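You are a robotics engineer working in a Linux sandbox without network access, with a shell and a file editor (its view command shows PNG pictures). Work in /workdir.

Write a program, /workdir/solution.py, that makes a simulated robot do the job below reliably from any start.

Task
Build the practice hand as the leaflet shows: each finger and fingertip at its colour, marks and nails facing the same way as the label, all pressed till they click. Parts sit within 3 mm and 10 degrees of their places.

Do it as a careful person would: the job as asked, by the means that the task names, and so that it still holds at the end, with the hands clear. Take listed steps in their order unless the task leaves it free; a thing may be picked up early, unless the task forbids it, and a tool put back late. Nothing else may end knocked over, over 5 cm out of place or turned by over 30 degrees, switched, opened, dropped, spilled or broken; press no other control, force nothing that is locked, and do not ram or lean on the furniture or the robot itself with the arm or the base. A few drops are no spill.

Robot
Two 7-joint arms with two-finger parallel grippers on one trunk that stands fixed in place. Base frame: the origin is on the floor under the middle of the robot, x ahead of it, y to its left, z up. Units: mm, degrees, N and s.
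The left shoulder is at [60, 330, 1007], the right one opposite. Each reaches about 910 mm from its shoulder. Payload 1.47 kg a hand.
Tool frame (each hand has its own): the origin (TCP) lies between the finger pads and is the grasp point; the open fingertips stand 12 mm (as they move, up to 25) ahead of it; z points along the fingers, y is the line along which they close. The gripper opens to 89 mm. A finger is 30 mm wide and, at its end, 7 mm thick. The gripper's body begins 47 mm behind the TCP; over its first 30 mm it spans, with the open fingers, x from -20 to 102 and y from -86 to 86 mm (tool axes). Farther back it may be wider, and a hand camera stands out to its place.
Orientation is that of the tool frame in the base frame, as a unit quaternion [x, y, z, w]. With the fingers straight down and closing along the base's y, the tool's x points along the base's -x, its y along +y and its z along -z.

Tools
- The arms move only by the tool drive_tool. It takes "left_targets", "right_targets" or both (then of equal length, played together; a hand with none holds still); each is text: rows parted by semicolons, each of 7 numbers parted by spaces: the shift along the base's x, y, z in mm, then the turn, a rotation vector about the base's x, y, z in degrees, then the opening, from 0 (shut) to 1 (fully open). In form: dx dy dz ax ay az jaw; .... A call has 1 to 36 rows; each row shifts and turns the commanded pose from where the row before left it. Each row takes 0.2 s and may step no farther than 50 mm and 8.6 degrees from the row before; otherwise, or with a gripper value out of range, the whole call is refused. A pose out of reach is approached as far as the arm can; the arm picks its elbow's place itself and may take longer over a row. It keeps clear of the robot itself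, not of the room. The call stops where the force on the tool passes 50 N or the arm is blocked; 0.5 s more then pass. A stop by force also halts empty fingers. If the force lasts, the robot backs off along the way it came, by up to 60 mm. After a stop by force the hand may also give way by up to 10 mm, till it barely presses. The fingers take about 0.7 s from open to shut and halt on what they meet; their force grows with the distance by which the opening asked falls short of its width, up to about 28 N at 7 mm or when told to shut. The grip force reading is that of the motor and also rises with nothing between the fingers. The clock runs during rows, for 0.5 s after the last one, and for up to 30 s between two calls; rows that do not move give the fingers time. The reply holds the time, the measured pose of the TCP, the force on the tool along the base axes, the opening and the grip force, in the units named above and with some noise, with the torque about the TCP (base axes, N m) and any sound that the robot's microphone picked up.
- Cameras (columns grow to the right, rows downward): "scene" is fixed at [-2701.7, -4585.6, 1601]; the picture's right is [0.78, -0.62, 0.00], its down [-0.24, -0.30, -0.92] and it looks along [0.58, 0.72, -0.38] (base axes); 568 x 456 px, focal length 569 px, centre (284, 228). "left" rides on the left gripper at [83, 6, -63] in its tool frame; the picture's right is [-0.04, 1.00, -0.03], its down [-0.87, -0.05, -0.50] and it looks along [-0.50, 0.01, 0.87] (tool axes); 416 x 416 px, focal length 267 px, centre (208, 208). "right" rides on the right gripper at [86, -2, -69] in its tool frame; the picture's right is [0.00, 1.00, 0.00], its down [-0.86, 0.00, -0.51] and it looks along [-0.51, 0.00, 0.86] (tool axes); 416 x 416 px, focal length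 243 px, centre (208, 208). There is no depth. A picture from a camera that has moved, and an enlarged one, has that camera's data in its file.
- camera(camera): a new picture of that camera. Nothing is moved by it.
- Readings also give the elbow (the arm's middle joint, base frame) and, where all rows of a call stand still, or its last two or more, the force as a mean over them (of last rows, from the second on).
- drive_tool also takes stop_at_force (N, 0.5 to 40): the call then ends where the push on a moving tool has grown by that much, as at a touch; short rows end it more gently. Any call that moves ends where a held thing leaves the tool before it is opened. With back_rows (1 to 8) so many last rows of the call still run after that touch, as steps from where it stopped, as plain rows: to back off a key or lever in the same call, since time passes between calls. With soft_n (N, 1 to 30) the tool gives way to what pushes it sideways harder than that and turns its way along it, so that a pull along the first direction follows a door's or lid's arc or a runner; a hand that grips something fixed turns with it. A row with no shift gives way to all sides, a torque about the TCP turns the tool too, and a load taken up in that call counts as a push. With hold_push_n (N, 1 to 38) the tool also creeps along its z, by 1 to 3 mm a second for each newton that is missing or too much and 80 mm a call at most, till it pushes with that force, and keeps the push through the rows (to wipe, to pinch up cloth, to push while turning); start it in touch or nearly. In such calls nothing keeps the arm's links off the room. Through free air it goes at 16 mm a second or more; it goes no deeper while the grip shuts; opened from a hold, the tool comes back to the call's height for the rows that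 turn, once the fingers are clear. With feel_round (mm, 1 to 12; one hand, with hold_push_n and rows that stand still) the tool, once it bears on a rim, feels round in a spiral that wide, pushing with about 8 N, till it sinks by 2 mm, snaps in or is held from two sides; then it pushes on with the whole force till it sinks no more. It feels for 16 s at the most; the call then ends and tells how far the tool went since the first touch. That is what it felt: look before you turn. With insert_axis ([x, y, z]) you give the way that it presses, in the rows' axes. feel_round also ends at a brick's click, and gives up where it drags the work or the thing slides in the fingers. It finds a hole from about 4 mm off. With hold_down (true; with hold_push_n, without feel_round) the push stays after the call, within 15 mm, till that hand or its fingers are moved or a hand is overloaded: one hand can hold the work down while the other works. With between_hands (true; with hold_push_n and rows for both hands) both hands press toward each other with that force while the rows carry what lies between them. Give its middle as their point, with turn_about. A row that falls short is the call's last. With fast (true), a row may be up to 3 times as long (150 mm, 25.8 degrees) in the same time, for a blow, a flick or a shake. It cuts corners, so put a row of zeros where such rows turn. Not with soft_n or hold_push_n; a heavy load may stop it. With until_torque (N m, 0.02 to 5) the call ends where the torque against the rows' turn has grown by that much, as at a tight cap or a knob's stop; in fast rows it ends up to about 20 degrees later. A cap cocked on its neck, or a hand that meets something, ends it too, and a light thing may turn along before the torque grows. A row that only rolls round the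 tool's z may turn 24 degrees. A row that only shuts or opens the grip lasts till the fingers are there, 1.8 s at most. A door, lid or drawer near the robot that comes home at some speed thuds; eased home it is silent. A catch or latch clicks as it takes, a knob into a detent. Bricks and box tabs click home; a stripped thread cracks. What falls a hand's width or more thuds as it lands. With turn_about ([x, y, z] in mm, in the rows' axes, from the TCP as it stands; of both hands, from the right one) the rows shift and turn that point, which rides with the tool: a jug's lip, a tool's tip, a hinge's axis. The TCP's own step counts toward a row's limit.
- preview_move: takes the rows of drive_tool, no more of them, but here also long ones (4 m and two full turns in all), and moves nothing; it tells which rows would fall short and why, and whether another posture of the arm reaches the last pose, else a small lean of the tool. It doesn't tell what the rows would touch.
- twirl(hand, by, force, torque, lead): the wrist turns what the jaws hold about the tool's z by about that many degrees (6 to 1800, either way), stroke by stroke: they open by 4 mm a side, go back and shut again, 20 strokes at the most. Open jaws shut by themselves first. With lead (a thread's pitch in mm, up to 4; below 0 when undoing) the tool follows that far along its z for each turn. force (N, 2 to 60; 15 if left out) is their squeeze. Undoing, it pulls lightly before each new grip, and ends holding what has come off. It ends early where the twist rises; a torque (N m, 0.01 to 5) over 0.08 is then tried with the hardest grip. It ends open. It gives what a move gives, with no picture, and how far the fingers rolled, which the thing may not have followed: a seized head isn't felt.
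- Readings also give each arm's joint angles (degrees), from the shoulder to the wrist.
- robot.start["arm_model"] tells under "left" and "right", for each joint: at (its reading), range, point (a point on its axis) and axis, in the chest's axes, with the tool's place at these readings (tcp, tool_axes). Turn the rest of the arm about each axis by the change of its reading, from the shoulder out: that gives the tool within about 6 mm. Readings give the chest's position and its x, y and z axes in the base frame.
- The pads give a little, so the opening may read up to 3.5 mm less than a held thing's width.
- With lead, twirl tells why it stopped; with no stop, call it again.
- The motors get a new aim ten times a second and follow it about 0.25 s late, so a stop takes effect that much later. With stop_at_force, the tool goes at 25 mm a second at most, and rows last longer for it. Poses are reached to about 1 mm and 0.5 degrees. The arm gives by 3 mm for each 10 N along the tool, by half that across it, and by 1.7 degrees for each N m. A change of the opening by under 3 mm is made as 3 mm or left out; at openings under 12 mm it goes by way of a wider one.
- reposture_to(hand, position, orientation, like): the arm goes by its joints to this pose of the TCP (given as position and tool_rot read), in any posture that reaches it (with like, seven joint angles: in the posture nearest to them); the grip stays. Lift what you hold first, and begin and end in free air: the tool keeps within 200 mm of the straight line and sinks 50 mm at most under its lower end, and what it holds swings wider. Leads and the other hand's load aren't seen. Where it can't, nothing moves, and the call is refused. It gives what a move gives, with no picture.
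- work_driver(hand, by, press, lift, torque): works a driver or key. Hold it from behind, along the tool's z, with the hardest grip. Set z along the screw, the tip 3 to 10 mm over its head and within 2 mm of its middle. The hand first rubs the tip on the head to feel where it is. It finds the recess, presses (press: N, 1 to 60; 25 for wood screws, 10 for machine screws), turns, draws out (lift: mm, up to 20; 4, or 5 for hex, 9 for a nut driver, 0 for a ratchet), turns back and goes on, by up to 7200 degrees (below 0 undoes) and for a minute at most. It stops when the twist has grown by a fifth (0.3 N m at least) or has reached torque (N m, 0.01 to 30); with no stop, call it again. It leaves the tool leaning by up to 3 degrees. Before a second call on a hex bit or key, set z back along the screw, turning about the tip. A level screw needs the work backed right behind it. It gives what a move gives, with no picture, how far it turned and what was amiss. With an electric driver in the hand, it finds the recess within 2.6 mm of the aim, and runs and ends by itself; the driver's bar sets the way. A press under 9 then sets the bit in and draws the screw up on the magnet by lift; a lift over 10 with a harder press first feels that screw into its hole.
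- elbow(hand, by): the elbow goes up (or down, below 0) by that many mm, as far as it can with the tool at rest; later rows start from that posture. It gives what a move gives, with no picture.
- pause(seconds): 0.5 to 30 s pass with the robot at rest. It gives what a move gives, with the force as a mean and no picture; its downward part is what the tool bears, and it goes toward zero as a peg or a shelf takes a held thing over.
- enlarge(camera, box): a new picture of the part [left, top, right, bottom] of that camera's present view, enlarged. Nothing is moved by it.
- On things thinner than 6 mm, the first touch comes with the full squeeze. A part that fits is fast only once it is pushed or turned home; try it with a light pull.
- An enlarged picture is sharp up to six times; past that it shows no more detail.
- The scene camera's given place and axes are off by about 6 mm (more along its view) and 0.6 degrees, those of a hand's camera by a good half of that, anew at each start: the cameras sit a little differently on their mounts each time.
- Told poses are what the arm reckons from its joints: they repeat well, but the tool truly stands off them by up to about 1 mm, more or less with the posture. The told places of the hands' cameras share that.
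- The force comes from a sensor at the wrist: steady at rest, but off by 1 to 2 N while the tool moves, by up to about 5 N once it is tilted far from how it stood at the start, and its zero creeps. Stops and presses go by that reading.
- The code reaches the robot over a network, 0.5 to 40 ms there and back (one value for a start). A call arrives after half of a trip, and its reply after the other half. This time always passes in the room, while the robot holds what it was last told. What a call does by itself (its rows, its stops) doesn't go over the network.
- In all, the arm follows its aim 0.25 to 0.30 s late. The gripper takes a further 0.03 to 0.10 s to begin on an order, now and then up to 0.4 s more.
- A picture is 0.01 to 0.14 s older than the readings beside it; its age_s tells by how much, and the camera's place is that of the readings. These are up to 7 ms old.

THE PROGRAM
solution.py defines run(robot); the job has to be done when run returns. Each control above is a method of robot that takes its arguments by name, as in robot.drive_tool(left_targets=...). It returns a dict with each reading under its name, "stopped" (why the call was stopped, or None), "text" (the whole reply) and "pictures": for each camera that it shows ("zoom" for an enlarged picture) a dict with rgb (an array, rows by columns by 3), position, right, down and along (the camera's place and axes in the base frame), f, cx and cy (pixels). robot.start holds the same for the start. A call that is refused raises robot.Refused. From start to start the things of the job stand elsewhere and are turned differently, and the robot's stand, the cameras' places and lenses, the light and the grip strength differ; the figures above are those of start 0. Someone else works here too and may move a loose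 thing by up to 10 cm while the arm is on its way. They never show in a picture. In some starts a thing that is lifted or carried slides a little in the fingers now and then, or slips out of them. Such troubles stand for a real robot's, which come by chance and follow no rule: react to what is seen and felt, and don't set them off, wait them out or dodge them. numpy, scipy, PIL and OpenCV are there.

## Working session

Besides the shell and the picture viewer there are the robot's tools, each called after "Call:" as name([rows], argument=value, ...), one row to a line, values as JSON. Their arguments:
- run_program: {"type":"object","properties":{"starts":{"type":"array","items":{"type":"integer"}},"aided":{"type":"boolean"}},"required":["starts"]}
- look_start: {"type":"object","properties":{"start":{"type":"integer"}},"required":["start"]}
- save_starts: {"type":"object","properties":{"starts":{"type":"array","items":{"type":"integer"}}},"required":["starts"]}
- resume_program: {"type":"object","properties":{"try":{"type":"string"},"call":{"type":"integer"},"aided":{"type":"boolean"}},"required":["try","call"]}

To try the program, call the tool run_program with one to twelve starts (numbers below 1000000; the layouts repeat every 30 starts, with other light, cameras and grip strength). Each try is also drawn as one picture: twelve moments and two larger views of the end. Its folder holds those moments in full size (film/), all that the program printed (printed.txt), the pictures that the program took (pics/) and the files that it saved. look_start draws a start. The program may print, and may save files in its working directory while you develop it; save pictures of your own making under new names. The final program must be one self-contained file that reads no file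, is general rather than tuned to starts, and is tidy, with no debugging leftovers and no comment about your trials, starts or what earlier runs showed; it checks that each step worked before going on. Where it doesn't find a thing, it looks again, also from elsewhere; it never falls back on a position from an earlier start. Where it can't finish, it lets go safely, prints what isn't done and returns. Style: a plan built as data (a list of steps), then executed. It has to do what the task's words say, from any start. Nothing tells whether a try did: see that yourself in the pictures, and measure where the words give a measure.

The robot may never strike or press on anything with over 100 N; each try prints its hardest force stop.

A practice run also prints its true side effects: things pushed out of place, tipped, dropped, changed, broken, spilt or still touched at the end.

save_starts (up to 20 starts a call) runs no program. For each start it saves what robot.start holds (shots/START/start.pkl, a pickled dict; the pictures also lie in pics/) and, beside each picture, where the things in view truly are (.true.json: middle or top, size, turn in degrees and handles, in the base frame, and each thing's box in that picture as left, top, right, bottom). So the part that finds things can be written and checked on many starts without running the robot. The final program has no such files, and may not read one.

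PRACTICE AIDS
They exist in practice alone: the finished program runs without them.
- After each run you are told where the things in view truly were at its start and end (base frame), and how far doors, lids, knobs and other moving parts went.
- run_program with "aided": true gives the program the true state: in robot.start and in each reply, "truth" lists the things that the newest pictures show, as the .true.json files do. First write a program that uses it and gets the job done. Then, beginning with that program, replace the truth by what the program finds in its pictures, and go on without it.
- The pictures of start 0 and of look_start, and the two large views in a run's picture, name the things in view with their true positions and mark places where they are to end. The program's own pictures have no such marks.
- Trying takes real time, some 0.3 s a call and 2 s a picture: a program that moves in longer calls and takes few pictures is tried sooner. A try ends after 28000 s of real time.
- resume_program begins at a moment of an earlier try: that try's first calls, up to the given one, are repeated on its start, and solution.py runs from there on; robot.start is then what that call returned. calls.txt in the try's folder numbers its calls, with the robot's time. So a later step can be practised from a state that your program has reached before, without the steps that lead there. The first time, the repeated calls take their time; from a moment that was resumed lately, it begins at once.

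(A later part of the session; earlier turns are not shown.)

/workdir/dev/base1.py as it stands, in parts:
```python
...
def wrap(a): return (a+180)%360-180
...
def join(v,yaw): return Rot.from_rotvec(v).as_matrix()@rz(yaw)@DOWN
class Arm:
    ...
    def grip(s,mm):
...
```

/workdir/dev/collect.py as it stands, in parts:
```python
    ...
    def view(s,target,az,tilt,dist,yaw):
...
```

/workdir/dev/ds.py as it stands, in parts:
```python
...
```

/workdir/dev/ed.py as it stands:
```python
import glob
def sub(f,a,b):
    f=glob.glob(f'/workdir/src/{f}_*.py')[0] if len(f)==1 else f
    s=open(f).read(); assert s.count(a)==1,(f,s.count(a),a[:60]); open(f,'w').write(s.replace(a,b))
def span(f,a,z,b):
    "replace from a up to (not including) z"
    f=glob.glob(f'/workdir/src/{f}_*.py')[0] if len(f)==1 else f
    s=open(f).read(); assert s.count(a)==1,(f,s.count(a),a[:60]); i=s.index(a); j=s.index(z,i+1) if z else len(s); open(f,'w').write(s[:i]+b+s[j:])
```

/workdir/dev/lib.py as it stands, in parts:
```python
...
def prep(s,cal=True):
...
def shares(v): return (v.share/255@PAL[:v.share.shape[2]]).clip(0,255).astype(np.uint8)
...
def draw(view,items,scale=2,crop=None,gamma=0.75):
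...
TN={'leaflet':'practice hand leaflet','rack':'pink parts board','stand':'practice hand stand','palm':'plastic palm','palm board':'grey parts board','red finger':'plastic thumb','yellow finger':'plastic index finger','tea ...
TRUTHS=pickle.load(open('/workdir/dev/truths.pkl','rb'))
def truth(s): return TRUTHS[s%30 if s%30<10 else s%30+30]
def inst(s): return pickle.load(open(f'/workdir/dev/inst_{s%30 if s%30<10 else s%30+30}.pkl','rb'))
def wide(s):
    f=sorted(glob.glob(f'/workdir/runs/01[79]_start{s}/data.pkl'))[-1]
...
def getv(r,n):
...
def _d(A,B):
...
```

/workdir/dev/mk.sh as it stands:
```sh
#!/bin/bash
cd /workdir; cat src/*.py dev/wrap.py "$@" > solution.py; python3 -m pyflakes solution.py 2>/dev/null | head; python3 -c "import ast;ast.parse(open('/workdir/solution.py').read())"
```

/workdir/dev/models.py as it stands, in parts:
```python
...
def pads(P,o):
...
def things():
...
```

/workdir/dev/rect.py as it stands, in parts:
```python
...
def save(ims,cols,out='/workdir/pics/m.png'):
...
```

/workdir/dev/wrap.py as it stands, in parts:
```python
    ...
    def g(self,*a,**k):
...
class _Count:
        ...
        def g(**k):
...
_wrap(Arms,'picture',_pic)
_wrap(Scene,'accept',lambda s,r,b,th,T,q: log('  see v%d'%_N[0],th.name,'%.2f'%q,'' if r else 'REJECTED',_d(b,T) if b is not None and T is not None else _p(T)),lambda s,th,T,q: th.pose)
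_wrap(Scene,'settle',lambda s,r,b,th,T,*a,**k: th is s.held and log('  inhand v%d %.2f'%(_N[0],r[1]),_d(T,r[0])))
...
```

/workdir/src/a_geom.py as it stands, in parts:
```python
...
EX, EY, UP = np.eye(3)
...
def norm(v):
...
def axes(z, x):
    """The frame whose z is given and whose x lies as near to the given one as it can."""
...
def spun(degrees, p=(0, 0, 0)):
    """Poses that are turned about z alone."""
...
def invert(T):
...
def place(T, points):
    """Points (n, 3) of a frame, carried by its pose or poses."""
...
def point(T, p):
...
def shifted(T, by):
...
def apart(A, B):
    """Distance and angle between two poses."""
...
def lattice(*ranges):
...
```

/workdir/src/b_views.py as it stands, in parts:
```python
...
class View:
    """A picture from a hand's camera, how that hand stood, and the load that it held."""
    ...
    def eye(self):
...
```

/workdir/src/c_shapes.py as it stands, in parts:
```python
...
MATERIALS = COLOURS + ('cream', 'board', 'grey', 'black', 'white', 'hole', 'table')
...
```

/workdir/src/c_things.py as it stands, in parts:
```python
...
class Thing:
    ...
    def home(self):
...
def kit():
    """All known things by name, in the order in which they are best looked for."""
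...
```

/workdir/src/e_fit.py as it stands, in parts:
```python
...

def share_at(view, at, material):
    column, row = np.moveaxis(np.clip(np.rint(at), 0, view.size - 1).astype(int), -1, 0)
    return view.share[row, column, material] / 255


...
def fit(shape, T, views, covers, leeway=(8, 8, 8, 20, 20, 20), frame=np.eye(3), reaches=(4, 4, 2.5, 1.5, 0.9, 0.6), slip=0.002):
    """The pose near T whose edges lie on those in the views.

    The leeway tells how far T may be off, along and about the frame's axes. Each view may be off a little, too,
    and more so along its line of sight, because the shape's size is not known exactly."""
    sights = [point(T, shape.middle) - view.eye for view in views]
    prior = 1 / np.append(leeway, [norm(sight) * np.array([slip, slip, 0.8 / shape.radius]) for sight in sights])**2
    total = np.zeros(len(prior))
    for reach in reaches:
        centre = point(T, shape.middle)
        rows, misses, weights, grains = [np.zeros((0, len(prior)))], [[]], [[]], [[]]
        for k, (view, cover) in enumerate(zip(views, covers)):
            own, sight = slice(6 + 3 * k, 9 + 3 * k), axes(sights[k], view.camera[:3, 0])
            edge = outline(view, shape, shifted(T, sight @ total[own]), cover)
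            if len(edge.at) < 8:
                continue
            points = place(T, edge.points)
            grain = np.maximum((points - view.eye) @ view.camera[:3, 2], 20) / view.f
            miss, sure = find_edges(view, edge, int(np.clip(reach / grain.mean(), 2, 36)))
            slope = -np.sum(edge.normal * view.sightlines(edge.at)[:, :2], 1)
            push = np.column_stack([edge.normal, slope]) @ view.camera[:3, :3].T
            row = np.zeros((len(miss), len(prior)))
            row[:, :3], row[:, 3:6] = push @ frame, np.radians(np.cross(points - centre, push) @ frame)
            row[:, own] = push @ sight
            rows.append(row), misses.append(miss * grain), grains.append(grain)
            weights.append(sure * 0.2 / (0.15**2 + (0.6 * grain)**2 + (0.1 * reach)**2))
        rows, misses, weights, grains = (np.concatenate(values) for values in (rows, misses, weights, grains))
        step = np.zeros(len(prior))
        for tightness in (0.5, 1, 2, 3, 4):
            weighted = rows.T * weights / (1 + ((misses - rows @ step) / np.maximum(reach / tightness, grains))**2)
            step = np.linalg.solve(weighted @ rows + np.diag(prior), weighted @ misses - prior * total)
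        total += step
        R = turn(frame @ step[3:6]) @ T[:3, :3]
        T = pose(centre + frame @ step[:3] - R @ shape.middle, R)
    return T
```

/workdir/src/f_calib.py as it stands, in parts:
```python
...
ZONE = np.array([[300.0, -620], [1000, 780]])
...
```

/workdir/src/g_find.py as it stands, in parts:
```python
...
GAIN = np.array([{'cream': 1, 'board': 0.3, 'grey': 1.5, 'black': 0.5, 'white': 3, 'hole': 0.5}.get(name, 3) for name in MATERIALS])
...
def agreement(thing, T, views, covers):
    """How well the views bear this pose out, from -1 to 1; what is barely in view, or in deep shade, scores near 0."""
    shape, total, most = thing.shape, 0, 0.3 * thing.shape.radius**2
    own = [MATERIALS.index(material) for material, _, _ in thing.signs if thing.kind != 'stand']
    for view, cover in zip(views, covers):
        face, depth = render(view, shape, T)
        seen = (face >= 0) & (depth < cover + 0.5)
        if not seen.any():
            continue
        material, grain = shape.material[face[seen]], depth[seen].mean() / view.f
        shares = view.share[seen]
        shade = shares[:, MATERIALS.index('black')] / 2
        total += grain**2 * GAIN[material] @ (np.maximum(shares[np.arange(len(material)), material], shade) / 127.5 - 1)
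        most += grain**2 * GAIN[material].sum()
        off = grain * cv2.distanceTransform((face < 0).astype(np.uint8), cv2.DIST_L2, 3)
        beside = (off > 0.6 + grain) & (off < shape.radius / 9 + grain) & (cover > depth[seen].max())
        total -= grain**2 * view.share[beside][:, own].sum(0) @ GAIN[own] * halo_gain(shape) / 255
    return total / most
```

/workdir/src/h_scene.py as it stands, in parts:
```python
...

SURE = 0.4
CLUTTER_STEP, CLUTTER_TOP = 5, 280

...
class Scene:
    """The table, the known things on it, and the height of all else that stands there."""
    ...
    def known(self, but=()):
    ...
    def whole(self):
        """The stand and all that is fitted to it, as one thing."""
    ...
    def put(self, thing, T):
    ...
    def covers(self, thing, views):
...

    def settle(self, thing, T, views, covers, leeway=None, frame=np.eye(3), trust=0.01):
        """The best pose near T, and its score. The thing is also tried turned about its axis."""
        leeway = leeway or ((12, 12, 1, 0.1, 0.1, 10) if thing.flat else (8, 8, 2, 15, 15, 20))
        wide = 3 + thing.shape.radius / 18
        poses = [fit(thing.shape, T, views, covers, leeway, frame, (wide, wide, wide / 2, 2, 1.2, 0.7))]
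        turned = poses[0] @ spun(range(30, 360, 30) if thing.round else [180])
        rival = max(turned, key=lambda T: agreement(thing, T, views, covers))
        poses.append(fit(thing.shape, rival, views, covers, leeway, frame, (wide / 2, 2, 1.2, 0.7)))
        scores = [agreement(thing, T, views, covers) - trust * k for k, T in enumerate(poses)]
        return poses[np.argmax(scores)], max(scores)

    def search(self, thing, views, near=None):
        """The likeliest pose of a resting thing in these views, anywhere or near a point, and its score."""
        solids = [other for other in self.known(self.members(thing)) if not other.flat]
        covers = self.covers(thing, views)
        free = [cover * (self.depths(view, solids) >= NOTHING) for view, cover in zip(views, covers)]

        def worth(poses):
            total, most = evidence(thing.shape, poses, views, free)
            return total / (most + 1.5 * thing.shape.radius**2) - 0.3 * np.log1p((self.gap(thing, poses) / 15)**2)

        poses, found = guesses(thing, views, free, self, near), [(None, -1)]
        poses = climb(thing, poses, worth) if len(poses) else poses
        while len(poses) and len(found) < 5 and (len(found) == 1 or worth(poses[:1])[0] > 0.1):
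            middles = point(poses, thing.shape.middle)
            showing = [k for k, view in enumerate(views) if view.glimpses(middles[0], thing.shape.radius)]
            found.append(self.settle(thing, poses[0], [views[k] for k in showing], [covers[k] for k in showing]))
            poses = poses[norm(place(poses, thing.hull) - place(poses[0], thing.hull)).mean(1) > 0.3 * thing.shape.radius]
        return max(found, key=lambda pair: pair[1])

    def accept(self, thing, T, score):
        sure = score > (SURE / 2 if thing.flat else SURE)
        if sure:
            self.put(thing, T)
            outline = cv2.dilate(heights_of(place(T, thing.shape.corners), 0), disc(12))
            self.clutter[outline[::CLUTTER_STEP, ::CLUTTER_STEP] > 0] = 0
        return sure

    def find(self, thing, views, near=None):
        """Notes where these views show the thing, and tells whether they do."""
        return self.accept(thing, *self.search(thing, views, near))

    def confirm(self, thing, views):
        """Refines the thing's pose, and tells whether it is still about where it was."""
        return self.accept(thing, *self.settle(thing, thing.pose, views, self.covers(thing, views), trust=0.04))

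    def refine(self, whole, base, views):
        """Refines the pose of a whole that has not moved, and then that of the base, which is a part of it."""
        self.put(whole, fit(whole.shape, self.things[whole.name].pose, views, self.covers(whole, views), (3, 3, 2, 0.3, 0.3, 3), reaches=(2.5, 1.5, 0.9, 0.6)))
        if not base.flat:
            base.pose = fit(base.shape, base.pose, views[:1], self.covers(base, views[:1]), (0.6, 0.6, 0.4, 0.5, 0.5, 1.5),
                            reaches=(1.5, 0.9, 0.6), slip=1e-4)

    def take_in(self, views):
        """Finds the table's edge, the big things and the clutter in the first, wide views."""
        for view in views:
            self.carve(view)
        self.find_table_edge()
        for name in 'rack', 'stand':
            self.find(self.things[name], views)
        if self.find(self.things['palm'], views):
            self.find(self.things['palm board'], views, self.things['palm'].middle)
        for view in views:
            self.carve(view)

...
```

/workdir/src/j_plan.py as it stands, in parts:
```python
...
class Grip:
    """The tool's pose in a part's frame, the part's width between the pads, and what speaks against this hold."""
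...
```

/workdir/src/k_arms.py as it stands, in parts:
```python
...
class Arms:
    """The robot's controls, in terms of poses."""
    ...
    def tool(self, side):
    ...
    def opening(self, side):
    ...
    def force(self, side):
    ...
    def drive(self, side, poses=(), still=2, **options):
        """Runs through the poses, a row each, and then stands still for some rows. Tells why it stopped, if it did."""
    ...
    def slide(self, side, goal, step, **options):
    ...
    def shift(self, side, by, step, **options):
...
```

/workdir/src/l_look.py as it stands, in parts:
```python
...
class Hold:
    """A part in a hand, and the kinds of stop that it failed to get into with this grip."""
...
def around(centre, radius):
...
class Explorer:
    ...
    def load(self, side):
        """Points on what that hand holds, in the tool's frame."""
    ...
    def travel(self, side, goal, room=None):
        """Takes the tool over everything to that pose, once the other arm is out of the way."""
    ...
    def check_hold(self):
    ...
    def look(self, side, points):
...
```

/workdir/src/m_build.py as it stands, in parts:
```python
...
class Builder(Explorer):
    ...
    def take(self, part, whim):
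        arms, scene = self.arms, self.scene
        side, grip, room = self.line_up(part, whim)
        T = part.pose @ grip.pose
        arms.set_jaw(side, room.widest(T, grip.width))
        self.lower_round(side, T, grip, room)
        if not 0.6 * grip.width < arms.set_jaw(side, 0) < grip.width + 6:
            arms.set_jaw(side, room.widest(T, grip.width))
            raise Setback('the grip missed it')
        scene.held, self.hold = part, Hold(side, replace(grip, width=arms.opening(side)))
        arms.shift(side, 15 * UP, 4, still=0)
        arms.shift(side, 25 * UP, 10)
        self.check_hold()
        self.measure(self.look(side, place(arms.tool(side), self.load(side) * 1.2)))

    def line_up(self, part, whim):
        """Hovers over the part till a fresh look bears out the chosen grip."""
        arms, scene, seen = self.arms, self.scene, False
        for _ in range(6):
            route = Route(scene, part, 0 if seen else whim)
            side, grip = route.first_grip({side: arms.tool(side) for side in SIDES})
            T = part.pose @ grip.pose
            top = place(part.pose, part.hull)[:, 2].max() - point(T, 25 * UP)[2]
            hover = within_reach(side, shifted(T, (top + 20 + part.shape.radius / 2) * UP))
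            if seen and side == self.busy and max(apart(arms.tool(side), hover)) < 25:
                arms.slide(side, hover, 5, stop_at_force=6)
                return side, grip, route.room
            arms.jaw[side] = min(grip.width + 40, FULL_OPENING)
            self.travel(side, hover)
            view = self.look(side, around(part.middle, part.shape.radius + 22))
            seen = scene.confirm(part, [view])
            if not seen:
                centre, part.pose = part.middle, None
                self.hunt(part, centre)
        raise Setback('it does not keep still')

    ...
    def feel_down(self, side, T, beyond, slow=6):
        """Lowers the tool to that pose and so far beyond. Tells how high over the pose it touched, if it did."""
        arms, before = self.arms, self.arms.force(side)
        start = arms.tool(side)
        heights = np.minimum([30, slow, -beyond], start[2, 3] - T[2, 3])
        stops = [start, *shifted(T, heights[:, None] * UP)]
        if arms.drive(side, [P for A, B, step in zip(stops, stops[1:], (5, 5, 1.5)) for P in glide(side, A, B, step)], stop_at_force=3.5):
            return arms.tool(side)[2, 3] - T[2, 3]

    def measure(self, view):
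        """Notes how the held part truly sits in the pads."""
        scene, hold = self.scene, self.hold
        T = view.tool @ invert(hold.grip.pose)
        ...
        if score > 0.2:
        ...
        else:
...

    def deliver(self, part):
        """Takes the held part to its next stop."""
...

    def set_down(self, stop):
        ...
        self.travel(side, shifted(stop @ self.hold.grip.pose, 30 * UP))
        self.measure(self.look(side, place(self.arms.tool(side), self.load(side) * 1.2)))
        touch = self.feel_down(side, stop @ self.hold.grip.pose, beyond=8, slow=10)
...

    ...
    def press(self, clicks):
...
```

View /workdir/pics/m.png

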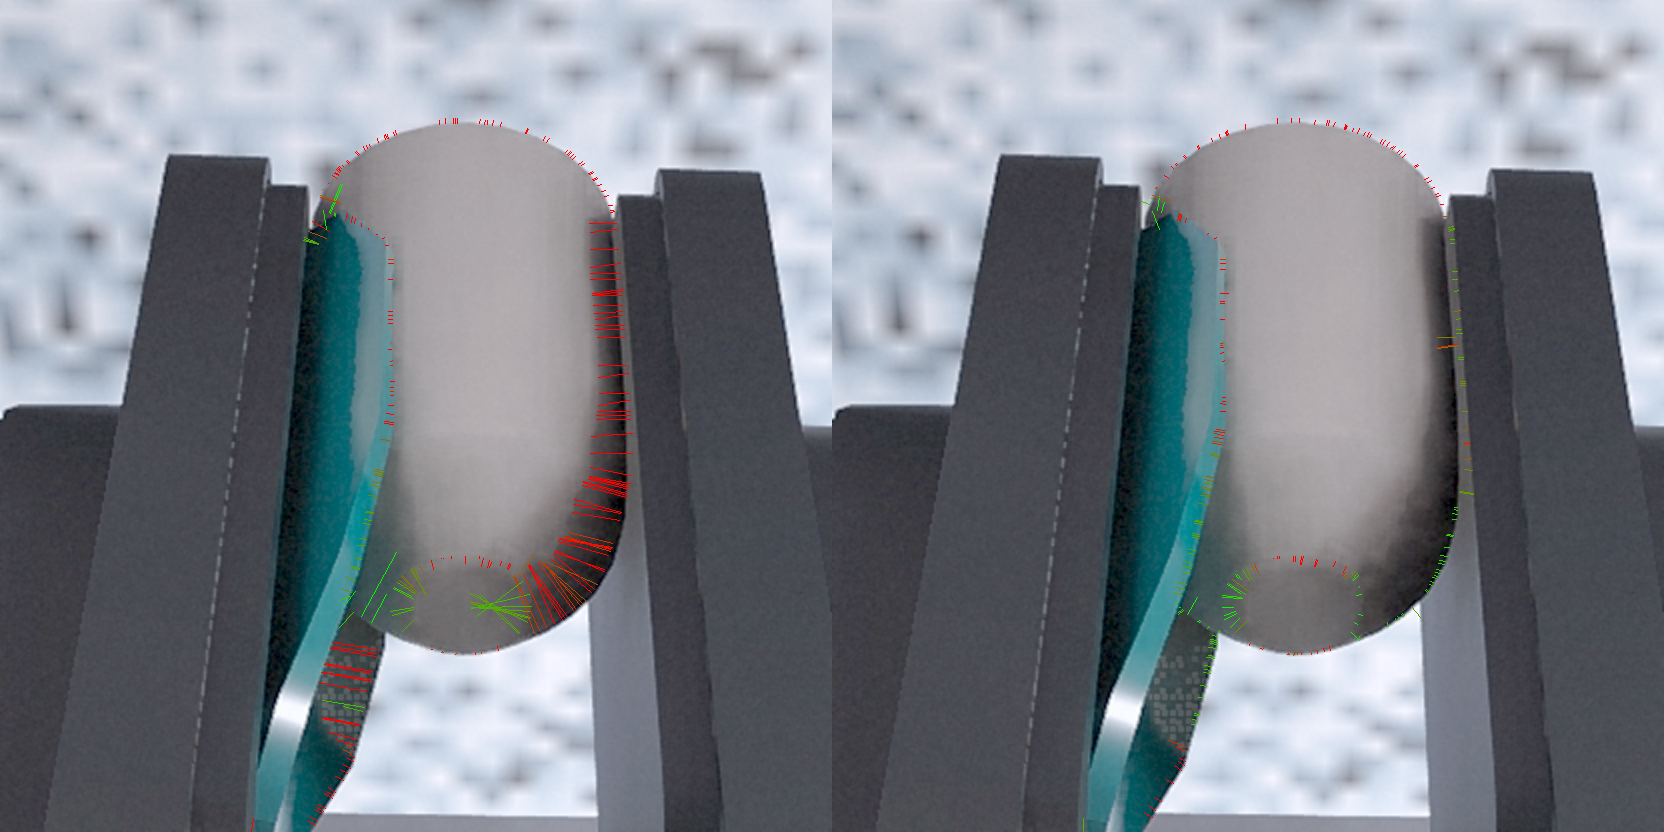

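```bash
cd /workdir && export OMP_NUM_THREADS=1 OPENBLAS_NUM_THREADS=1 && grep -n "[ (\[]fit(" src/*.py | cut -c1-80; cat > /tmp/e.py <<'EOF'
exec(open('/workdir/dev/ed.py').read())
sub('e',"""    return view.share[row, column, material] / 255
""","""    return np.maximum(view.share[row, column, material], view.share[row, column, MATERIALS.index('black')] / 2) / 255
""")
sub('e','''def share_at(view, at, material):
''','''def share_at(view, at, material):
    """How surely these pixels show that material. In deep shade it is as likely as not."""
''')
sub('g',"""        shares = view.share[seen]
        shade = shares[:, MATERIALS.index('black')] / 2
        total += grain**2 * GAIN[material] @ (np.maximum(shares[np.arange(len(material)), material], shade) / 127.5 - 1)
""","""        total += grain**2 * GAIN[material] @ (2 * share_at(view, np.argwhere(seen)[:, ::-1], material) - 1)
""")
sub('e','"""The pose near T whose edges lie on those in the views.','"""The pose near T whose edges lie on those in the views, and how well they do, from 0 to about 1.')
sub('e',"rows, misses, weights, grains = [np.zeros","rows, misses, sures, grains = [np.zeros")
sub('e',"""grains.append(grain)
            weights.append(sure * 0.2 / (0.15**2 + (0.6 * grain)**2 + (0.1 * reach)**2))
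        rows, misses, weights, grains = (np.concatenate(values) for values in (rows, misses, weights, grains))
        step = np.zeros(len(prior))
""","""grains.append(grain), sures.append(sure)
        rows, misses, sures, grains = (np.concatenate(values) for values in (rows, misses, sures, grains))
        step, weights = np.zeros(len(prior)), sures * 0.2 / (0.15**2 + (0.6 * grains)**2 + (0.1 * reach)**2)
""")
sub('e',"""R)
    return T
""","""R)
    return T, np.sum(sures / (1 + ((misses - rows @ step) / (grains + 0.2))**2)) / (len(sures) + 20)
""")
span('h',"        poses = [fit(thing.shape, T, views","    def search",'''        narrow = (wide / 3, 1.2, 0.7)
        fits = [fit(thing.shape, T, views, covers, leeway, frame, reaches) for reaches in (narrow, (wide, wide, wide / 2, *narrow))]
        if thing.round or not trust:
            turned = fits[1][0] @ spun(range(30, 360, 30) if thing.round else [180])
            rival = max(turned, key=lambda T: agreement(thing, T, views, covers))
            fits.append(fit(thing.shape, rival, views, covers, leeway, frame, (wide / 2, *narrow)))
        scores = [agreement(thing, T, views, covers) for T, _ in fits]
        best = np.argmax([score + 0.6 * support - trust * k**2 for k, (score, (_, support)) in enumerate(zip(scores, fits))])
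        return fits[best][0], scores[best]

''')
sub('h','frame=np.eye(3), trust=0.01):\n        """The best pose near T, and its score. The thing is also tried turned about its axis."""',
 'frame=np.eye(3), trust=0):\n        """The best pose near T, and its score. The more T is trusted, the better a farther or turned pose has to be."""')
sub('h',"trust=0.04","trust=0.01")
span('h',"        self.put(whole, fit(whole.shape","    def take_in",'''        self.put(whole, fit(whole.shape, self.things[whole.name].pose, views, self.covers(whole, views), (3, 3, 1, 0.3, 0.3, 3),
                            reaches=(2.5, 1.5, 0.9, 0.6))[0])
        if not base.flat:
            base.pose = fit(base.shape, base.pose, views[:1], self.covers(base, views[:1]), (0.6, 0.6, 0.4, 0.5, 0.5, 1.5),
                            reaches=(1.5, 0.9, 0.6), slip=1e-4)[0]

''')
EOF
python3 /tmp/e.py; cat > /tmp/a.py <<'EOF'
exec(open('/workdir/dev/lib.py').read())
_f=fit; sup=[]
def fit(*a,**k): r=_f(*a,**k); sup.append(round(float(r[1]),2)); return r
for n in (19,40,42,44,46,48,51,58,60,63,66,71,73,76,80,87,91,99,100,102,103,105):
    v,S=getv('61',n); h=S.held; T0=v.load[0].pose; sup.clear()
    T,q=S.settle(h,T0,[v],S.covers(h,[v]),(1,1,.5,8,8,3),axes(v.tool[:3,1],UP),trust=.03)
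    print(n,h.name,'%.2f'%q,_d(T0,T),sup)
for n,name in ((18,'palm'),(21,'palm'),(35,'palm'),(39,'palm'),(43,'teal finger'),(47,'yellow finger'),(65,'red finger'),(86,'pink finger'),(94,'teal tip'),(98,'teal tip'),(104,'teal tip'),(108,'teal tip'),(52,'rack'),(41,'stand'),(106,'stand')):
    v,S=getv('61',n); h=S.whole() if name=='stand' else S.things[name]; sup.clear()
    T,q=S.settle(h,h.pose,[v],S.covers(h,[v]),trust=.01); print(n,name,'%.2f'%q,_d(h.pose,T),sup)
EOF
python3 /tmp/a.py
```

```text
src/e_fit.py:99:def fit(shape, T, views, covers, leeway=(8, 8, 8, 20, 20, 20), f
src/f_calib.py:57:    seen = fit(shape, view.tool, [view], [cover], (5, 5, 5, 0.
src/h_scene.py:92:        poses = [fit(thing.shape, T, views, covers, leeway, fr
src/h_scene.py:95:        poses.append(fit(thing.shape, rival, views, covers, le
src/h_scene.py:136:        self.put(whole, fit(whole.shape, self.things[whole.na
src/h_scene.py:138:            base.pose = fit(base.shape, base.pose, views[:1],
19 palm 0.49 d[-0.3 -0.   0.6] r[ 0.1  0.5 -1.3] [0.52, 0.46]
40 palm 0.36 d[-0.6 -0.9  0.8] r[-0.8  0.3  0. ] [0.58, 0.52]
42 palm 0.42 d[-0.3  0.1 -0.1] r[0.1 0.6 0.2] [0.6, 0.57]
44 teal finger 0.49 d[-0.5 -0.5 -0.3] r[-0.8  0.1 -0.4] [0.61, 0.58, 0.56]
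46 teal finger 0.35 d[-0.1 -0.1 -0.1] r[-0.2  0.1 -0.9] [0.51, 0.51, 0.46]
48 yellow finger 0.51 d[0.  0.  0.4] r[ 0.   0.2 -2.2] [0.51, 0.53, 0.48]
51 yellow finger 0.56 d[-0.1 -0.4  0.6] r[-0.4 -0.6 -0.7] [0.64, 0.66, 0.46]
58 yellow finger 0.62 d[-0.2  0.1  0.3] r[0.1 0.1 0.4] [0.68, 0.69, 0.7]
60 yellow finger 0.48 d[ 0.   0.1 -0. ] r[ 0.1 -0.1 -0.4] [0.53, 0.61, 0.39]
63 red finger 0.59 d[-0.3 -0.3  0.6] r[ 0.  -1.1  1.5] [0.73, 0.75, 0.68]
66 red finger 0.49 d[-0.1  0.2  0.4] r[ 0.4 -0.4  0.7] [0.61, 0.65, 0.53]
71 red finger 0.02 d[0.2 0.1 0.9] r[ 0.2 -1.5  0.7] [0.31, 0.33, 0.42]
73 red finger 0.37 d[0.2 0.4 0.1] r[1.7 0.3 1. ] [0.48, 0.51, 0.34]
76 red finger 0.38 d[-0.1 -0.1  0.1] r[0.2 0.9 0.9] [0.5, 0.49, 0.36]
80 pink finger 0.67 d[-0.1 -0.4 -0.8] r[-0.8  0.2  0.8] [0.68, 0.68, 0.67]
87 pink finger 0.51 d[-0.4  0.  -0.4] r[ 0.1  0.6 -0.9] [0.53, 0.55, 0.46]
91 purple finger 0.51 d[-0.2  0.1 -0.2] r[ 0.1  0.3 -0.4] [0.55, 0.56, 0.49]
99 teal tip 0.44 d[-0.1  0.3 -0.2] r[-0.2  1.1 -0.3] [0.4, 0.41, 0.24]
100 teal tip 0.44 d[0.2 0.1 0. ] r[ 0.1 -0.9  0.8] [0.38, 0.4, 0.25]
102 teal tip 0.46 d[-0.4  0.4  0.3] r[ 0.2  0.9 -1.2] [0.48, 0.51, 0.42]
103 teal tip 0.20 d[-0.1 -0.  -0. ] r[-0.1  0.2 -1.3] [0.37, 0.38, 0.35]
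105 teal tip 0.49 d[ 0.  -0.1  0.1] r[-0.9  0.4 -0.3] [0.45, 0.47, 0.33]
18 palm 0.60 d[ 0.9  1.1 -1. ] r[-0.9 -0.3  1.5] [0.59, 0.55]
21 palm -0.45 d[  5.8 -18.1   1.6] r[-6.9 -4.8 -7.4] [0.07, 0.09]
35 palm -0.08 d[ 0.6  5.5 -3.7] r[ 1.5  0.1 -2.6] [0.18, 0.21]
39 palm 0.41 d[ 0.   0.5 -0.8] r[ 0.3 -0.2 -0.1] [0.66, 0.67]
43 teal finger 0.41 d[0.1 0.1 0.1] r[-0.  -0.2  4.8] [0.73, 0.71, 0.7]
47 yellow finger 0.70 d[ 0.2 -0.1 -0.4] r[ 0.2 -0.3 -2.7] [0.7, 0.71, 0.53]
65 red finger 0.64 d[-0.3  1.3 -1.5] r[ 0.7 -3.3 16.4] [0.42, 0.77, 0.57]
86 pink finger 0.50 d[ 0.8 -0.3  0.1] r[-0.1 -0.6 -0.9] [0.73, 0.72, 0.64]
94 teal tip 0.29 d[ 0.4  0.1 -1.4] r[ 0.7 -1.8  2.3] [0.41, 0.42, 0.35]
98 teal tip 0.57 d[ 0.3  0.2 -0.5] r[ 0.4 -1.3  0.5] [0.59, 0.57, 0.42]
104 teal tip 0.52 d[ 1.4  5.1 -0. ] r[ 0.2  0.9 -0.8] [0.09, 0.55, 0.46]
108 teal tip 0.18 d[-16.9  -3.7   1.6] r[-10.7  40.5   7.7] [0.2, 0.26, 0.29]
52 rack 0.27 d[-1.5 -0.5 -0.3] r[-0.  -0.  -0.1] [0.52, 0.5]
41 stand 0.50 d[0.7 0.2 0. ] r[-0.  0. -0.] [0.67, 0.62]
106 stand 0.43 d[ 0.9 -0.2  0.3] r[-0.  -0.  -0.1] [0.53, 0.54]
```

```bash
cd /workdir && export OMP_NUM_THREADS=1 OPENBLAS_NUM_THREADS=1 && sed -n 48,62p src/f_calib.py; cat > /tmp/a.py <<'EOF'
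exec(open('/workdir/dev/lib.py').read())
ims=[]
for n in (94,43,39,86):
    v,S=getv('61',n)
    im=draw(v,[(t.shape,t.pose) for t in S.known() if not t.flat],1); cv2.putText(im,str(n),(4,18),0,.6,(255,255,0),2)
    ims+=[im,shares(v)]
save(ims,4)
EOF
python3 /tmp/a.py
```

```text
    """The point between the finger tips in the camera's axes: as told, and as these views of one camera show it."""
    view = copy(views[0])
    view.rgb, view.share = np.max([v.rgb for v in views], 0), np.min([v.share for v in views], 0)
    shape, reach = boxes_shape(finger_boxes(view.opening)[:4]), finger_reach(view.opening)
    tip = point(view.tool, (0, 0, reach))
    in_tool = view.sightlines(lattice(*map(range, view.size))) @ view.camera[:3, :3].T @ view.tool[:3, :3]
    eye = point(invert(view.tool), view.eye)
    rear = eye[2] - eye[0] * in_tool[:, 2] / np.minimum(in_tool[:, 0], -1e-3) < reach - 34
    cover = np.where(rear, 0, np.inf).reshape(view.size).T
    seen = fit(shape, view.tool, [view], [cover], (5, 5, 5, 0.4, 0.4, 0.4), reaches=(10, 8, 5, 3, 2, 1, 1))
    return point(invert(view.told), tip), point(invert(view.camera) @ seen, (0, 0, reach))


def calibrate(views, z):
    """Corrects each camera's told seat, so that all views agree on the table's pattern and on the fingers.
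```

View /workdir/pics/m.png

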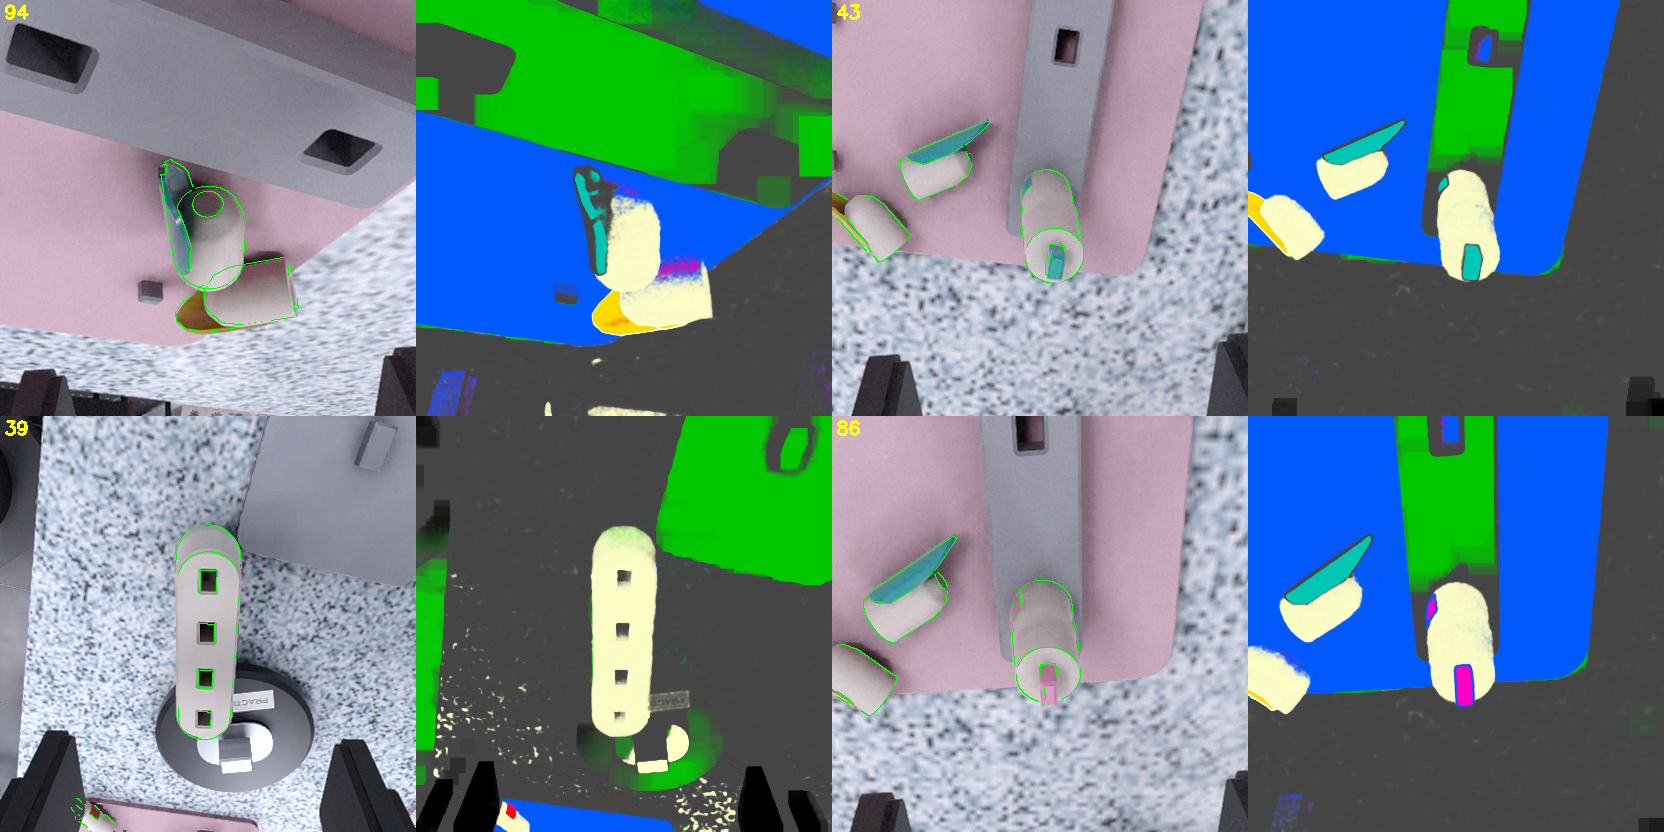

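```bash
cd /workdir && export OMP_NUM_THREADS=1 OPENBLAS_NUM_THREADS=1 && cat > /tmp/e.py <<'EOF'
exec(open('/workdir/dev/ed.py').read())
sub('f',"    seen = fit(shape","    seen, _ = fit(shape")
span('h',"        scores = [agreement(thing, T","    def search",'''        scores = np.array([(agreement(thing, T, views, covers) + support) / 2 for T, support in fits])
        best = np.argmax(scores - trust * np.arange(len(fits))**2)
        return fits[best][0], scores[best]

''')
EOF
python3 /tmp/e.py; cat dev/t_find.py dev/par.sh dev/t_big.py dev/t_plan.py
```

```text
exec(open('/workdir/dev/lib.py').read())
K=kit()
for s in map(int,sys.argv[1:]):
    tr,V,z=prep(s); S=Scene(z); t0=time.time(); I=pickle.load(open(f'dev/inst_{s}.pkl','rb'))
    S.things=K; line=[]
    for th in K.values(): th.pose=None
    for th in K.values():
        vs=[v for v in V if (v.name=='wide' if not th.round else v.name=='board')]
        T,q=S.search(th,vs); n=TN[th.name]
        if T is None: line.append(th.name+' NONE'); continue
        if q>0: th.pose=T
        e=norm(point(T,th.shape.middle)-tr[n]['centre']) if n in tr else 0
        a=apart(T,I[n])[1] if n in I and th.name!='palm board' else 0
        line.append(('%s %.0fmm %.0fdeg '%(th.name.upper(),e,a) if e>5 or a>10 else '')+'%.2f'%q)
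    print(s,'%.0fs'%(time.time()-t0),' | '.join(line),flush=True)
    pickle.dump({n:t.pose for n,t in K.items()},open(f'dev/found_{s}.pkl','wb'))
#!/bin/bash
# usage: par.sh script [starts...]   runs in two processes
export OMP_NUM_THREADS=1 OPENBLAS_NUM_THREADS=1
s=$1; shift; a=("$@"); [ ${#a[@]} = 0 ] && a=(0 1 2 3 4 5 6 7 8 9 40 41 42 43 44 45 46 47 48 49)
n=$(( (${#a[@]}+1)/2 ))
python3 $s ${a[@]:0:$n} > /tmp/pa.txt 2>&1 & python3 $s ${a[@]:$n} > /tmp/pb.txt 2>&1; wait; cat /tmp/pa.txt /tmp/pb.txt
exec(open('/workdir/dev/lib.py').read())
for s in map(int,sys.argv[1:]):
    V,z=wide(s); S=Scene(z); t0=time.time(); tr=truth(s); I=inst(s); line=[]
    for v in V: S.carve(v)
    S.find_table_edge()
    for n in ('rack','stand','palm','palm board'):
        th=S.things[n]; T,q=S.search(th,V,S.things['palm'].middle if n=='palm board' else None); n=TN[n]
        if T is None: line.append(th.name+' NONE'); continue
        if q>0.1: th.pose=T
        e=norm(point(T,th.shape.middle)-tr[n]['centre']) if n in tr else -1
        a=apart(T,I[n])[1] if n in I and th.name!='palm board' else 0
        line.append(('%s %.0fmm %.0fdeg '%(th.name.upper(),e,a) if e>9 or a>10 else '')+'%.2f'%q)
    for v in V: S.carve(v)
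    print(s,'%.0fs z %.1f'%(time.time()-t0,z-tr['practice hand stand']['foot_top_z'][0]),' | '.join(line),flush=True)
    cv2.imwrite(f'/tmp/rel_{s}.png',show_relief(S))
exec(open('/workdir/dev/lib.py').read())
def scene_for(s):
    I=inst(s)
    if s>=40:
        V,z=wide(s); S=Scene(z)
        for v in V: S.carve(v)
        S.find_table_edge()
        for n in ('rack','stand','palm','palm board'): S.find(S.things[n],V,S.things['palm'].middle if n=='palm board' else None)
        for v in V: S.carve(v)
    for th in S.things.values():
        if th.round: S.accept(th,I[TN[th.name]],1)
        if not th.flat and not(th.upright and th.kind=='finger'): th.pose=shifted(th.pose,-S.gap(th,th.pose)*UP)
    st=S.things['stand']
    if reach_to(place(st.pose,list(SOCKETS.values()))).max()>670: st.pose=shifted(st.pose,(-40,0,0))
    return S
for s in map(int,sys.argv[1:]):
    S=scene_for(s); t0=time.time(); out=[]; n=0
    for name in ['palm']+[f'{c} {k}' for k in ('finger','tip') for c in ('teal','yellow','red','pink','purple')]:
        P=S.things[name]; line=name[:2]+name.split()[-1][0].upper()+':'
        try:
            for _ in range(5):
                R=Route(S,P); n+=1; side,g=R.first_grip({q:np.eye(4) for q in SIDES}); kind,T=R.next_stop(side,g,[])
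                ln=lambda T:np.degrees(np.arccos(-(T@g.pose)[2,2].clip(-1,1)))
                line+='%s%s%.0f>%s%.0f '%(side[0],'E' if P.round and g.width>20 else '',ln(P.pose),{'home':'H','spot':'s','hole':'o','start':'!'}[kind],ln(T)); P.pose=T
                if kind=='home': break
        except Setback as e: pickle.dump((S.relief([P])-S.table,P.pose,name,S.table,[g.pose for g in grips(P)[0]]),open(f'/tmp/noway_{s}_{line[:3]}.pkl','wb')); line+='NOWAY(%d,%d) '%(np.isfinite(R.take[0]).sum(),np.isfinite(R.take[1]).sum())
        P.pose=P.home; P.fitted=True; out.append(line)
    print(s,'%.1fs'%((time.time()-t0)/n),''.join(out),flush=True)
```

```bash
cd /workdir && export OMP_NUM_THREADS=1 OPENBLAS_NUM_THREADS=1 && cat > dev/t_find.py <<'EOF'
exec(open('/workdir/dev/lib.py').read())
K=kit()
for s in map(int,sys.argv[1:]):
    tr,V,z=prep(s); S=Scene(z); t0=time.time(); I=pickle.load(open(f'dev/inst_{s}.pkl','rb'))
    S.things=K; line=[]; S.inland=np.full((ZONE[1]-ZONE[0]).astype(int),100.)
    for th in K.values(): th.pose=None
    for th in K.values():
        vs=[v for v in V if (v.name=='wide' if not th.round else v.name=='board')]
        T,q=S.search(th,vs); n=TN[th.name]
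        if T is None: line.append(th.name+' NONE'); continue
        if q>0.2: th.pose=T
        e=norm(point(T,th.shape.middle)-tr[n]['centre']) if n in tr else 0
        a=apart(T,I[n])[1] if n in I and th.name!='palm board' else 0
        line.append(('%s %.0fmm %.0fdeg '%(th.name.upper(),e,a) if e>5 or a>10 else '')+'%.0f'%(100*q))
    # false matches: the true part is masked as another thing
    vs=[v for v in V if v.name=='board']; fl=[]
    for th in list(K.values())[4::3]:
        K['x']=replace(th,name='x'); fl.append('%.0f'%(100*S.search(th,vs)[1])); del K['x']
    print(s,'%.0fs'%(time.time()-t0),' '.join(line),' false',*fl,flush=True)
EOF
timeout 570 dev/par.sh dev/t_find.py 0 2 4 6 8 41 43 45 47 49
```

```text
0 47s 52 76 PALM 6mm 4deg 80 PALM BOARD 7mm 0deg 65 78 72 71 71 PINK FINGER 1mm 42deg 65 71 82 81 73 65  false 70 35 41 62
2 34s 45 69 81 PALM BOARD 6mm 0deg 68 RED FINGER 1mm 178deg 67 85 80 70 76 44 79 76 79 70  false -4 66 78 30
4 36s 48 68 83 PALM BOARD 8mm 0deg 72 77 78 74 73 73 78 84 80 70 70  false 79 72 0 43
6 32s 47 68 82 PALM BOARD 7mm 0deg 62 79 82 70 81 70 76 83 39 81 59  false 79 79 26 25
8 40s 63 76 87 PALM BOARD 6mm 0deg 67 83 YELLOW FINGER 1mm 71deg 82 76 81 PINK FINGER 1mm 49deg 80 82 83 80 85 63  false 31 79 9 16
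41 34s 60 61 74 PALM BOARD 6mm 0deg 70 RED FINGER 2mm 106deg 66 82 78 73 78 57 84 82 85 64  false 81 71 41 63
43 34s 63 71 75 PALM BOARD 5mm 0deg 67 77 78 TEAL FINGER 1mm 21deg 70 73 73 51 84 81 80 81  false -1 71 78 26
45 42s 55 67 86 63 77 75 70 73 72 74 80 77 48 72  false 71 71 58 58
47 38s 54 72 86 PALM BOARD 756mm 0deg 62 76 85 74 74 70 80 78 76 68 68  false -10 73 -1 -9
49 43s 52 76 82 PALM BOARD 7mm 0deg 68 RED FINGER 1mm 51deg 78 76 78 PURPLE FINGER 2mm 41deg 78 74 66 84 78 80 69  false 54 59 86 46
```

```bash
cd /workdir && export OMP_NUM_THREADS=1 OPENBLAS_NUM_THREADS=1 && cat > /tmp/e.py <<'EOF'
exec(open('/workdir/dev/ed.py').read())
span('h',"            rival = max(turned","        scores = np.array",'''            rivals = sorted(turned, key=lambda T: -agreement(thing, T, views, covers))[:max(1, 6 // max(len(views), 1)**2)]
            fits += [fit(thing.shape, rival, views, covers, leeway, frame, (wide / 2, *narrow)) for rival in rivals]
''')
sub('h',"trust * np.arange(len(fits))**2","trust * np.minimum(np.arange(len(fits)), 2)")
sub('h',"SURE = 0.4\n","FOUND, CONFIRMED = 0.4, 0.3\n")
span('h',"    def accept(","            self.put(thing, T)",'''    def accept(self, thing, T, score, least):
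        if score > least:
''')
sub('h',"        return sure\n","        return score > least\n")
sub('h',"*self.search(thing, views, near))","*self.search(thing, views, near), CONFIRMED if thing.flat else FOUND)")
sub('h',"trust=0.01))","trust=0.015), CONFIRMED)")
span('m',"        scene.held, self.hold = part, Hold","    def line_up",'''        scene.held, self.hold = part, Hold(side, Grip(invert(part.pose) @ arms.tool(side), arms.opening(side)))
        self.measure(self.look_at_load(), sag=0.6)
        arms.shift(side, 15 * UP, 4, still=0)
        arms.shift(side, 25 * UP, 10)
        self.check_hold()

''')
span('m',"    def measure(","    def deliver",'''    def look_at_load(self, *more):
        side = self.hold.side
        return self.look(side, np.vstack([place(self.arms.tool(side), self.load(side) * 1.2), *more]))

    def measure(self, view, sag=3):
        """Notes how the held part sits in the pads. One view does not tell a sag from a shift, so the likely sag is given."""
        scene, hold, expected = self.scene, self.hold, view.load[0].pose
        T, score = scene.settle(scene.held, expected, [view], scene.covers(scene.held, [view]), (sag, 1, 1, 8, 8, 4),
                                axes(view.tool[:3, 1], UP), trust=0.025)
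        if score > 0.25:
            hold.grip, view.load[0].pose = replace(hold.grip, pose=invert(T) @ view.tool), T

''')
sub('m',"self.measure(self.look(side, place(self.arms.tool(side), self.load(side) * 1.2)))","self.measure(self.look_at_load())")
sub('m',"        arms, before = self.arms, self.arms.force(side)\n        start = arms.tool(side)\n","        arms, start = self.arms, self.arms.tool(side)\n")
sub('/workdir/dev/wrap.py',"lambda s,r,b,th,T,q:","lambda s,r,b,th,T,q,l:")
sub('/workdir/dev/wrap.py',"lambda s,th,T,q: th.pose","lambda s,th,T,q,l: th.pose")
EOF
python3 /tmp/e.py
cat > dev/res.py <<'EOF'
def restore(robot,f):
    st=pickle.load(open(f,'rb')); st=st.get('state',st)
    B=Builder.__new__(Builder); A=B.arms=Arms.__new__(Arms); _B[0]=B; _N[1]=st['call']; _N[0]=500
    A.robot,A.reading=_Count(robot),robot.start; A.jaw=dict(st['jaw']); A.mount=st['mount']; A.correction=st['correction']; A.clicks=0
    A.lens={s:View(dict(rgb=np.zeros((416,416,3)),f=f,cx=c[0]+.5,cy=c[1]+.5,position=[0,0,0],along=[0,0,1],right=[1,0,0])) for s,(f,c) in st['lens'].items()}
    if 'left_position' not in A.reading: A.reading=A.robot.pause(seconds=.5)
    S=B.scene=Scene(st['table'])
    for n,(T,f) in st['things'].items(): S.things[n].pose,S.things[n].fitted=T,f
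    S.held=st['held'] and S.things[st['held']]; S.clutter=st['clutter'].astype(np.float32)
    a,b,c=st['inland']; g=lattice(*map(range,(ZONE[1]-ZONE[0]).astype(int))).reshape(*(ZONE[1]-ZONE[0]).astype(int),2)
    S.inland=(a+g[...,0]*(b-a)/100+g[...,1]*(c-a)/100).astype(np.float32)
    B.hold=st['hold'] and Hold(st['hold'][0],Grip(*st['hold'][1:])); B.white=st['white']; B.busy=st['busy']
    return B
EOF
cat > /tmp/x.py <<'EOF'
def _run(robot):
    B=restore(robot,'/workdir/runs/021_start61/v105.pkl'); arms,scene,hold,part=B.arms,B.scene,B.hold,B.scene.held; side=hold.side; base=part.base
    B.measure(B.look_at_load(),.6)
    at=lambda h,by=np.eye(4): shifted(part.home@by@hold.grip.pose,h*UP)
    B.travel(side,at(70)); afar=B.look(side,around(part.home[:3,3],110)); W=scene.whole(); scene.confirm(W,[afar])
    B.travel(side,at(21)); near=B.look_at_load(around(part.home[:3,3],30)); B.measure(near); scene.refine(W,base,[near,afar])
    for off,spin,mode in [((0,0),0,'soft'),((1.5,0),0,'soft'),((0,1.5),0,'soft'),((-1.5,0),0,'soft'),((0,0),7,'soft'),((2.5,0),0,'round'),((-2.5,2),0,'round'),((4,-1),0,'round'),((0,0),10,'round'),((0,0),0,'soft')]:
        by=spun(spin,(*off,0)); arms.slide(side,at(14,by),3)
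        t=B.feel_down(side,at(0,by),beyond=2,slow=30)
        if mode=='soft': arms.drive(side, still=14, hold_push_n=7, soft_n=1, insert_axis=[0, 0, -1])
        else: arms.drive(side, still=3, hold_push_n=8, feel_round=5, insert_axis=[0, 0, -1])
        print(off,spin,mode,'touch %.1f'%t,_d(part.home,arms.tool(side)@invert(hold.grip.pose)),arms.clicks,arms.reading['stopped'],[l[:250] for l in arms.reading['text'].splitlines() if not l.startswith(('left_','right_','t:','chest'))])
        if arms.clicks: break
        if (off,spin,mode)!=((0,0),0,'soft') or _N[1]<440: arms.shift(side,13*UP,3)
    B.press(0); print(arms.clicks); B.look_at_load(around(part.home[:3,3],30))
EOF
dev/mk.sh dev/res.py /tmp/x.py
```

```text
(no output)
```

Call:
resume_program(try="021_start61", call=423, aided=true)

```text
start 61: the program ran to its end; ended at 1173 s after 46 calls; force stops 0; side effects: ph long tip is still touched; picture: runs/022_start61/film.png
truly, at the start (base frame, mm): practice hand stand middle [607.0, 75.0, 785.0], turned -157.0 degrees; plastic palm middle [572.0, 364.0, 784.0], turned -26.0 degrees; plastic thumb middle [515.0, -56.0, 776.0], turned 49.0 degrees; plastic index finger middle [657.0, -77.0, 776.0], turned -9.0 degrees; plastic long finger middle [643.0, -268.0, 809.0], turned -85.0 degrees; plastic ring finger middle [630.0, -119.0, 806.0], turned -92.0 degrees; plastic little finger middle [664.0, -154.0, 776.0], turned -151.0 degrees; red fingertip middle [583.0, -125.0, 776.0], turned 158.0 degrees; yellow fingertip middle [577.0, -291.0, 776.0], turned -130.0 degrees; teal fingertip middle [608.0, -264.0, 776.0], turned 124.0 degrees; purple fingertip middle [594.0, -85.0, 776.0], turned -1.0 degrees; pink fingertip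 middle [475.0, -227.0, 770.0], turned -177.0 degrees; pink parts board middle [594.0, -172.0, 771.0], turned -85.0 degrees; cotton pad middle [774.0, -314.0, 765.0], its own corners [[739.0, -292.0, 765.0], [749.0, -341.0, 765.0], [810.0, -336.0, 765.0], [799.0, -287.0, 765.0]], 100% lying open; cotton pad middle [774.0, -245.0, 765.0], its own corners [[743.0, -217.0, 765.0], [744.0, -266.0, 765.0], [805.0, -273.0, 765.0], [803.0, -223.0, 765.0]], 100% lying open; instrument tray middle [722.0, -483.0, 777.0], turned -36.0 degrees
truly, at the end (base frame, mm): practice hand stand middle [608.0, 75.0, 785.0], turned -157.0 degrees; plastic palm middle [622.0, 81.0, 842.0], turned -157.0 degrees; plastic thumb middle [669.0, 102.0, 869.0], turned -156.0 degrees; plastic index finger middle [639.0, 89.0, 921.0], turned -156.0 degrees; plastic long finger middle [618.0, 80.0, 926.0], turned -153.0 degrees; plastic ring finger middle [597.0, 71.0, 923.0], turned -156.0 degrees; plastic little finger middle [576.0, 61.0, 916.0], turned -156.0 degrees; red fingertip middle [583.0, -125.0, 776.0], turned 158.0 degrees; teal fingertip middle [618.0, 80.0, 975.0], turned -157.0 degrees; purple fingertip middle [595.0, -85.0, 776.0], turned -2.0 degrees; pink fingertip middle [475.0, -227.0, 770.0], turned -177.0 degrees; gel brush middle [731.0, -47.0, 766.0], turned -89.0 degrees; gel brush middle [763.0, -32.0, 766.0], turned -89.0 degrees; gel brush middle [797.0, -32.0, 766.0], turned -90.0 degrees; grey parts board middle [619.0, 307.0, 771.0], turned -88.0 degrees; practice nail middle [816.0, 214.0, 773.0], turned -66.0 degrees
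truly, parts that move: acetone pump slides from 0 (shut) to 8 (open) mm: -0 at the start, -0 to -0 on the way, -0 at the end
(0, 0) 0 soft touch 8.1 d[-0.4 -0.1  5.6] r[ 0.4  0.4 -0.1] 0 None ["left joints allow a turn about the tool's z of: [250.0, -120.0]"]
(1.5, 0) 0 soft touch 9.4 d[ 1.5 -0.6  9.3] r[-0.   1.1  0.1] 0 None ["left joints allow a turn about the tool's z of: [250.0, -120.0]"]
(0, 1.5) 0 soft touch 9.6 d[0.  2.  9.6] r[-0.2  0.4  0.1] 0 None ["left joints allow a turn about the tool's z of: [250.0, -120.0]"]
(-1.5, 0) 0 soft touch 8.6 d[-1.   0.1  8.2] r[0.2 0.1 0.1] 0 None ["left joints allow a turn about the tool's z of: [250.0, -120.0]"]
(0, 0) 7 soft touch 8.2 d[-0.2 -0.2  7.9] r[-0.1  0.6  7.3] 0 None ["left joints allow a turn about the tool's z of: [260.0, -120.0]"]
(2.5, 0) 0 round touch 9.3 d[2.4 0.7 4.7] r[ 0.2  1.4 -0.2] 0 None ["left joints allow a turn about the tool's z of: [250.0, -120.0]", 'the left tool went since the first touch: [-0.5, -1.0, -5.0]']
(-2.5, 2) 0 round touch 8.8 d[-5.3  0.7  4.9] r[0.2 0.3 1.1] 0 None ["left joints allow a turn about the tool's z of: [250.0, -120.0]", 'the left tool went since the first touch: [2.5, 2.3, -4.3]']
(4, -1) 0 round touch 9.4 d[-3.1  3.3  4.7] r[0.1 0.4 0.2] 0 None ["left joints allow a turn about the tool's z of: [250.0, -120.0]", 'the left tool went since the first touch: [7.8, -0.8, -4.7]']
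(0, 0) 10 round touch 8.1 d[-0.4 -0.8  7.3] r[0.5 0.3 7.9] 0 None ["left joints allow a turn about the tool's z of: [260.0, -120.0]", 'the left tool went since the first touch: [-0.3, 1.7, -0.8]']
(0, 0) 0 soft touch 7.6 d[-0.5 -0.5  5.7] r[0.7 0.7 0.2] 0 None ["left joints allow a turn about the tool's z of: [250.0, -120.0]"]
1
real 165s cpu 2s
```

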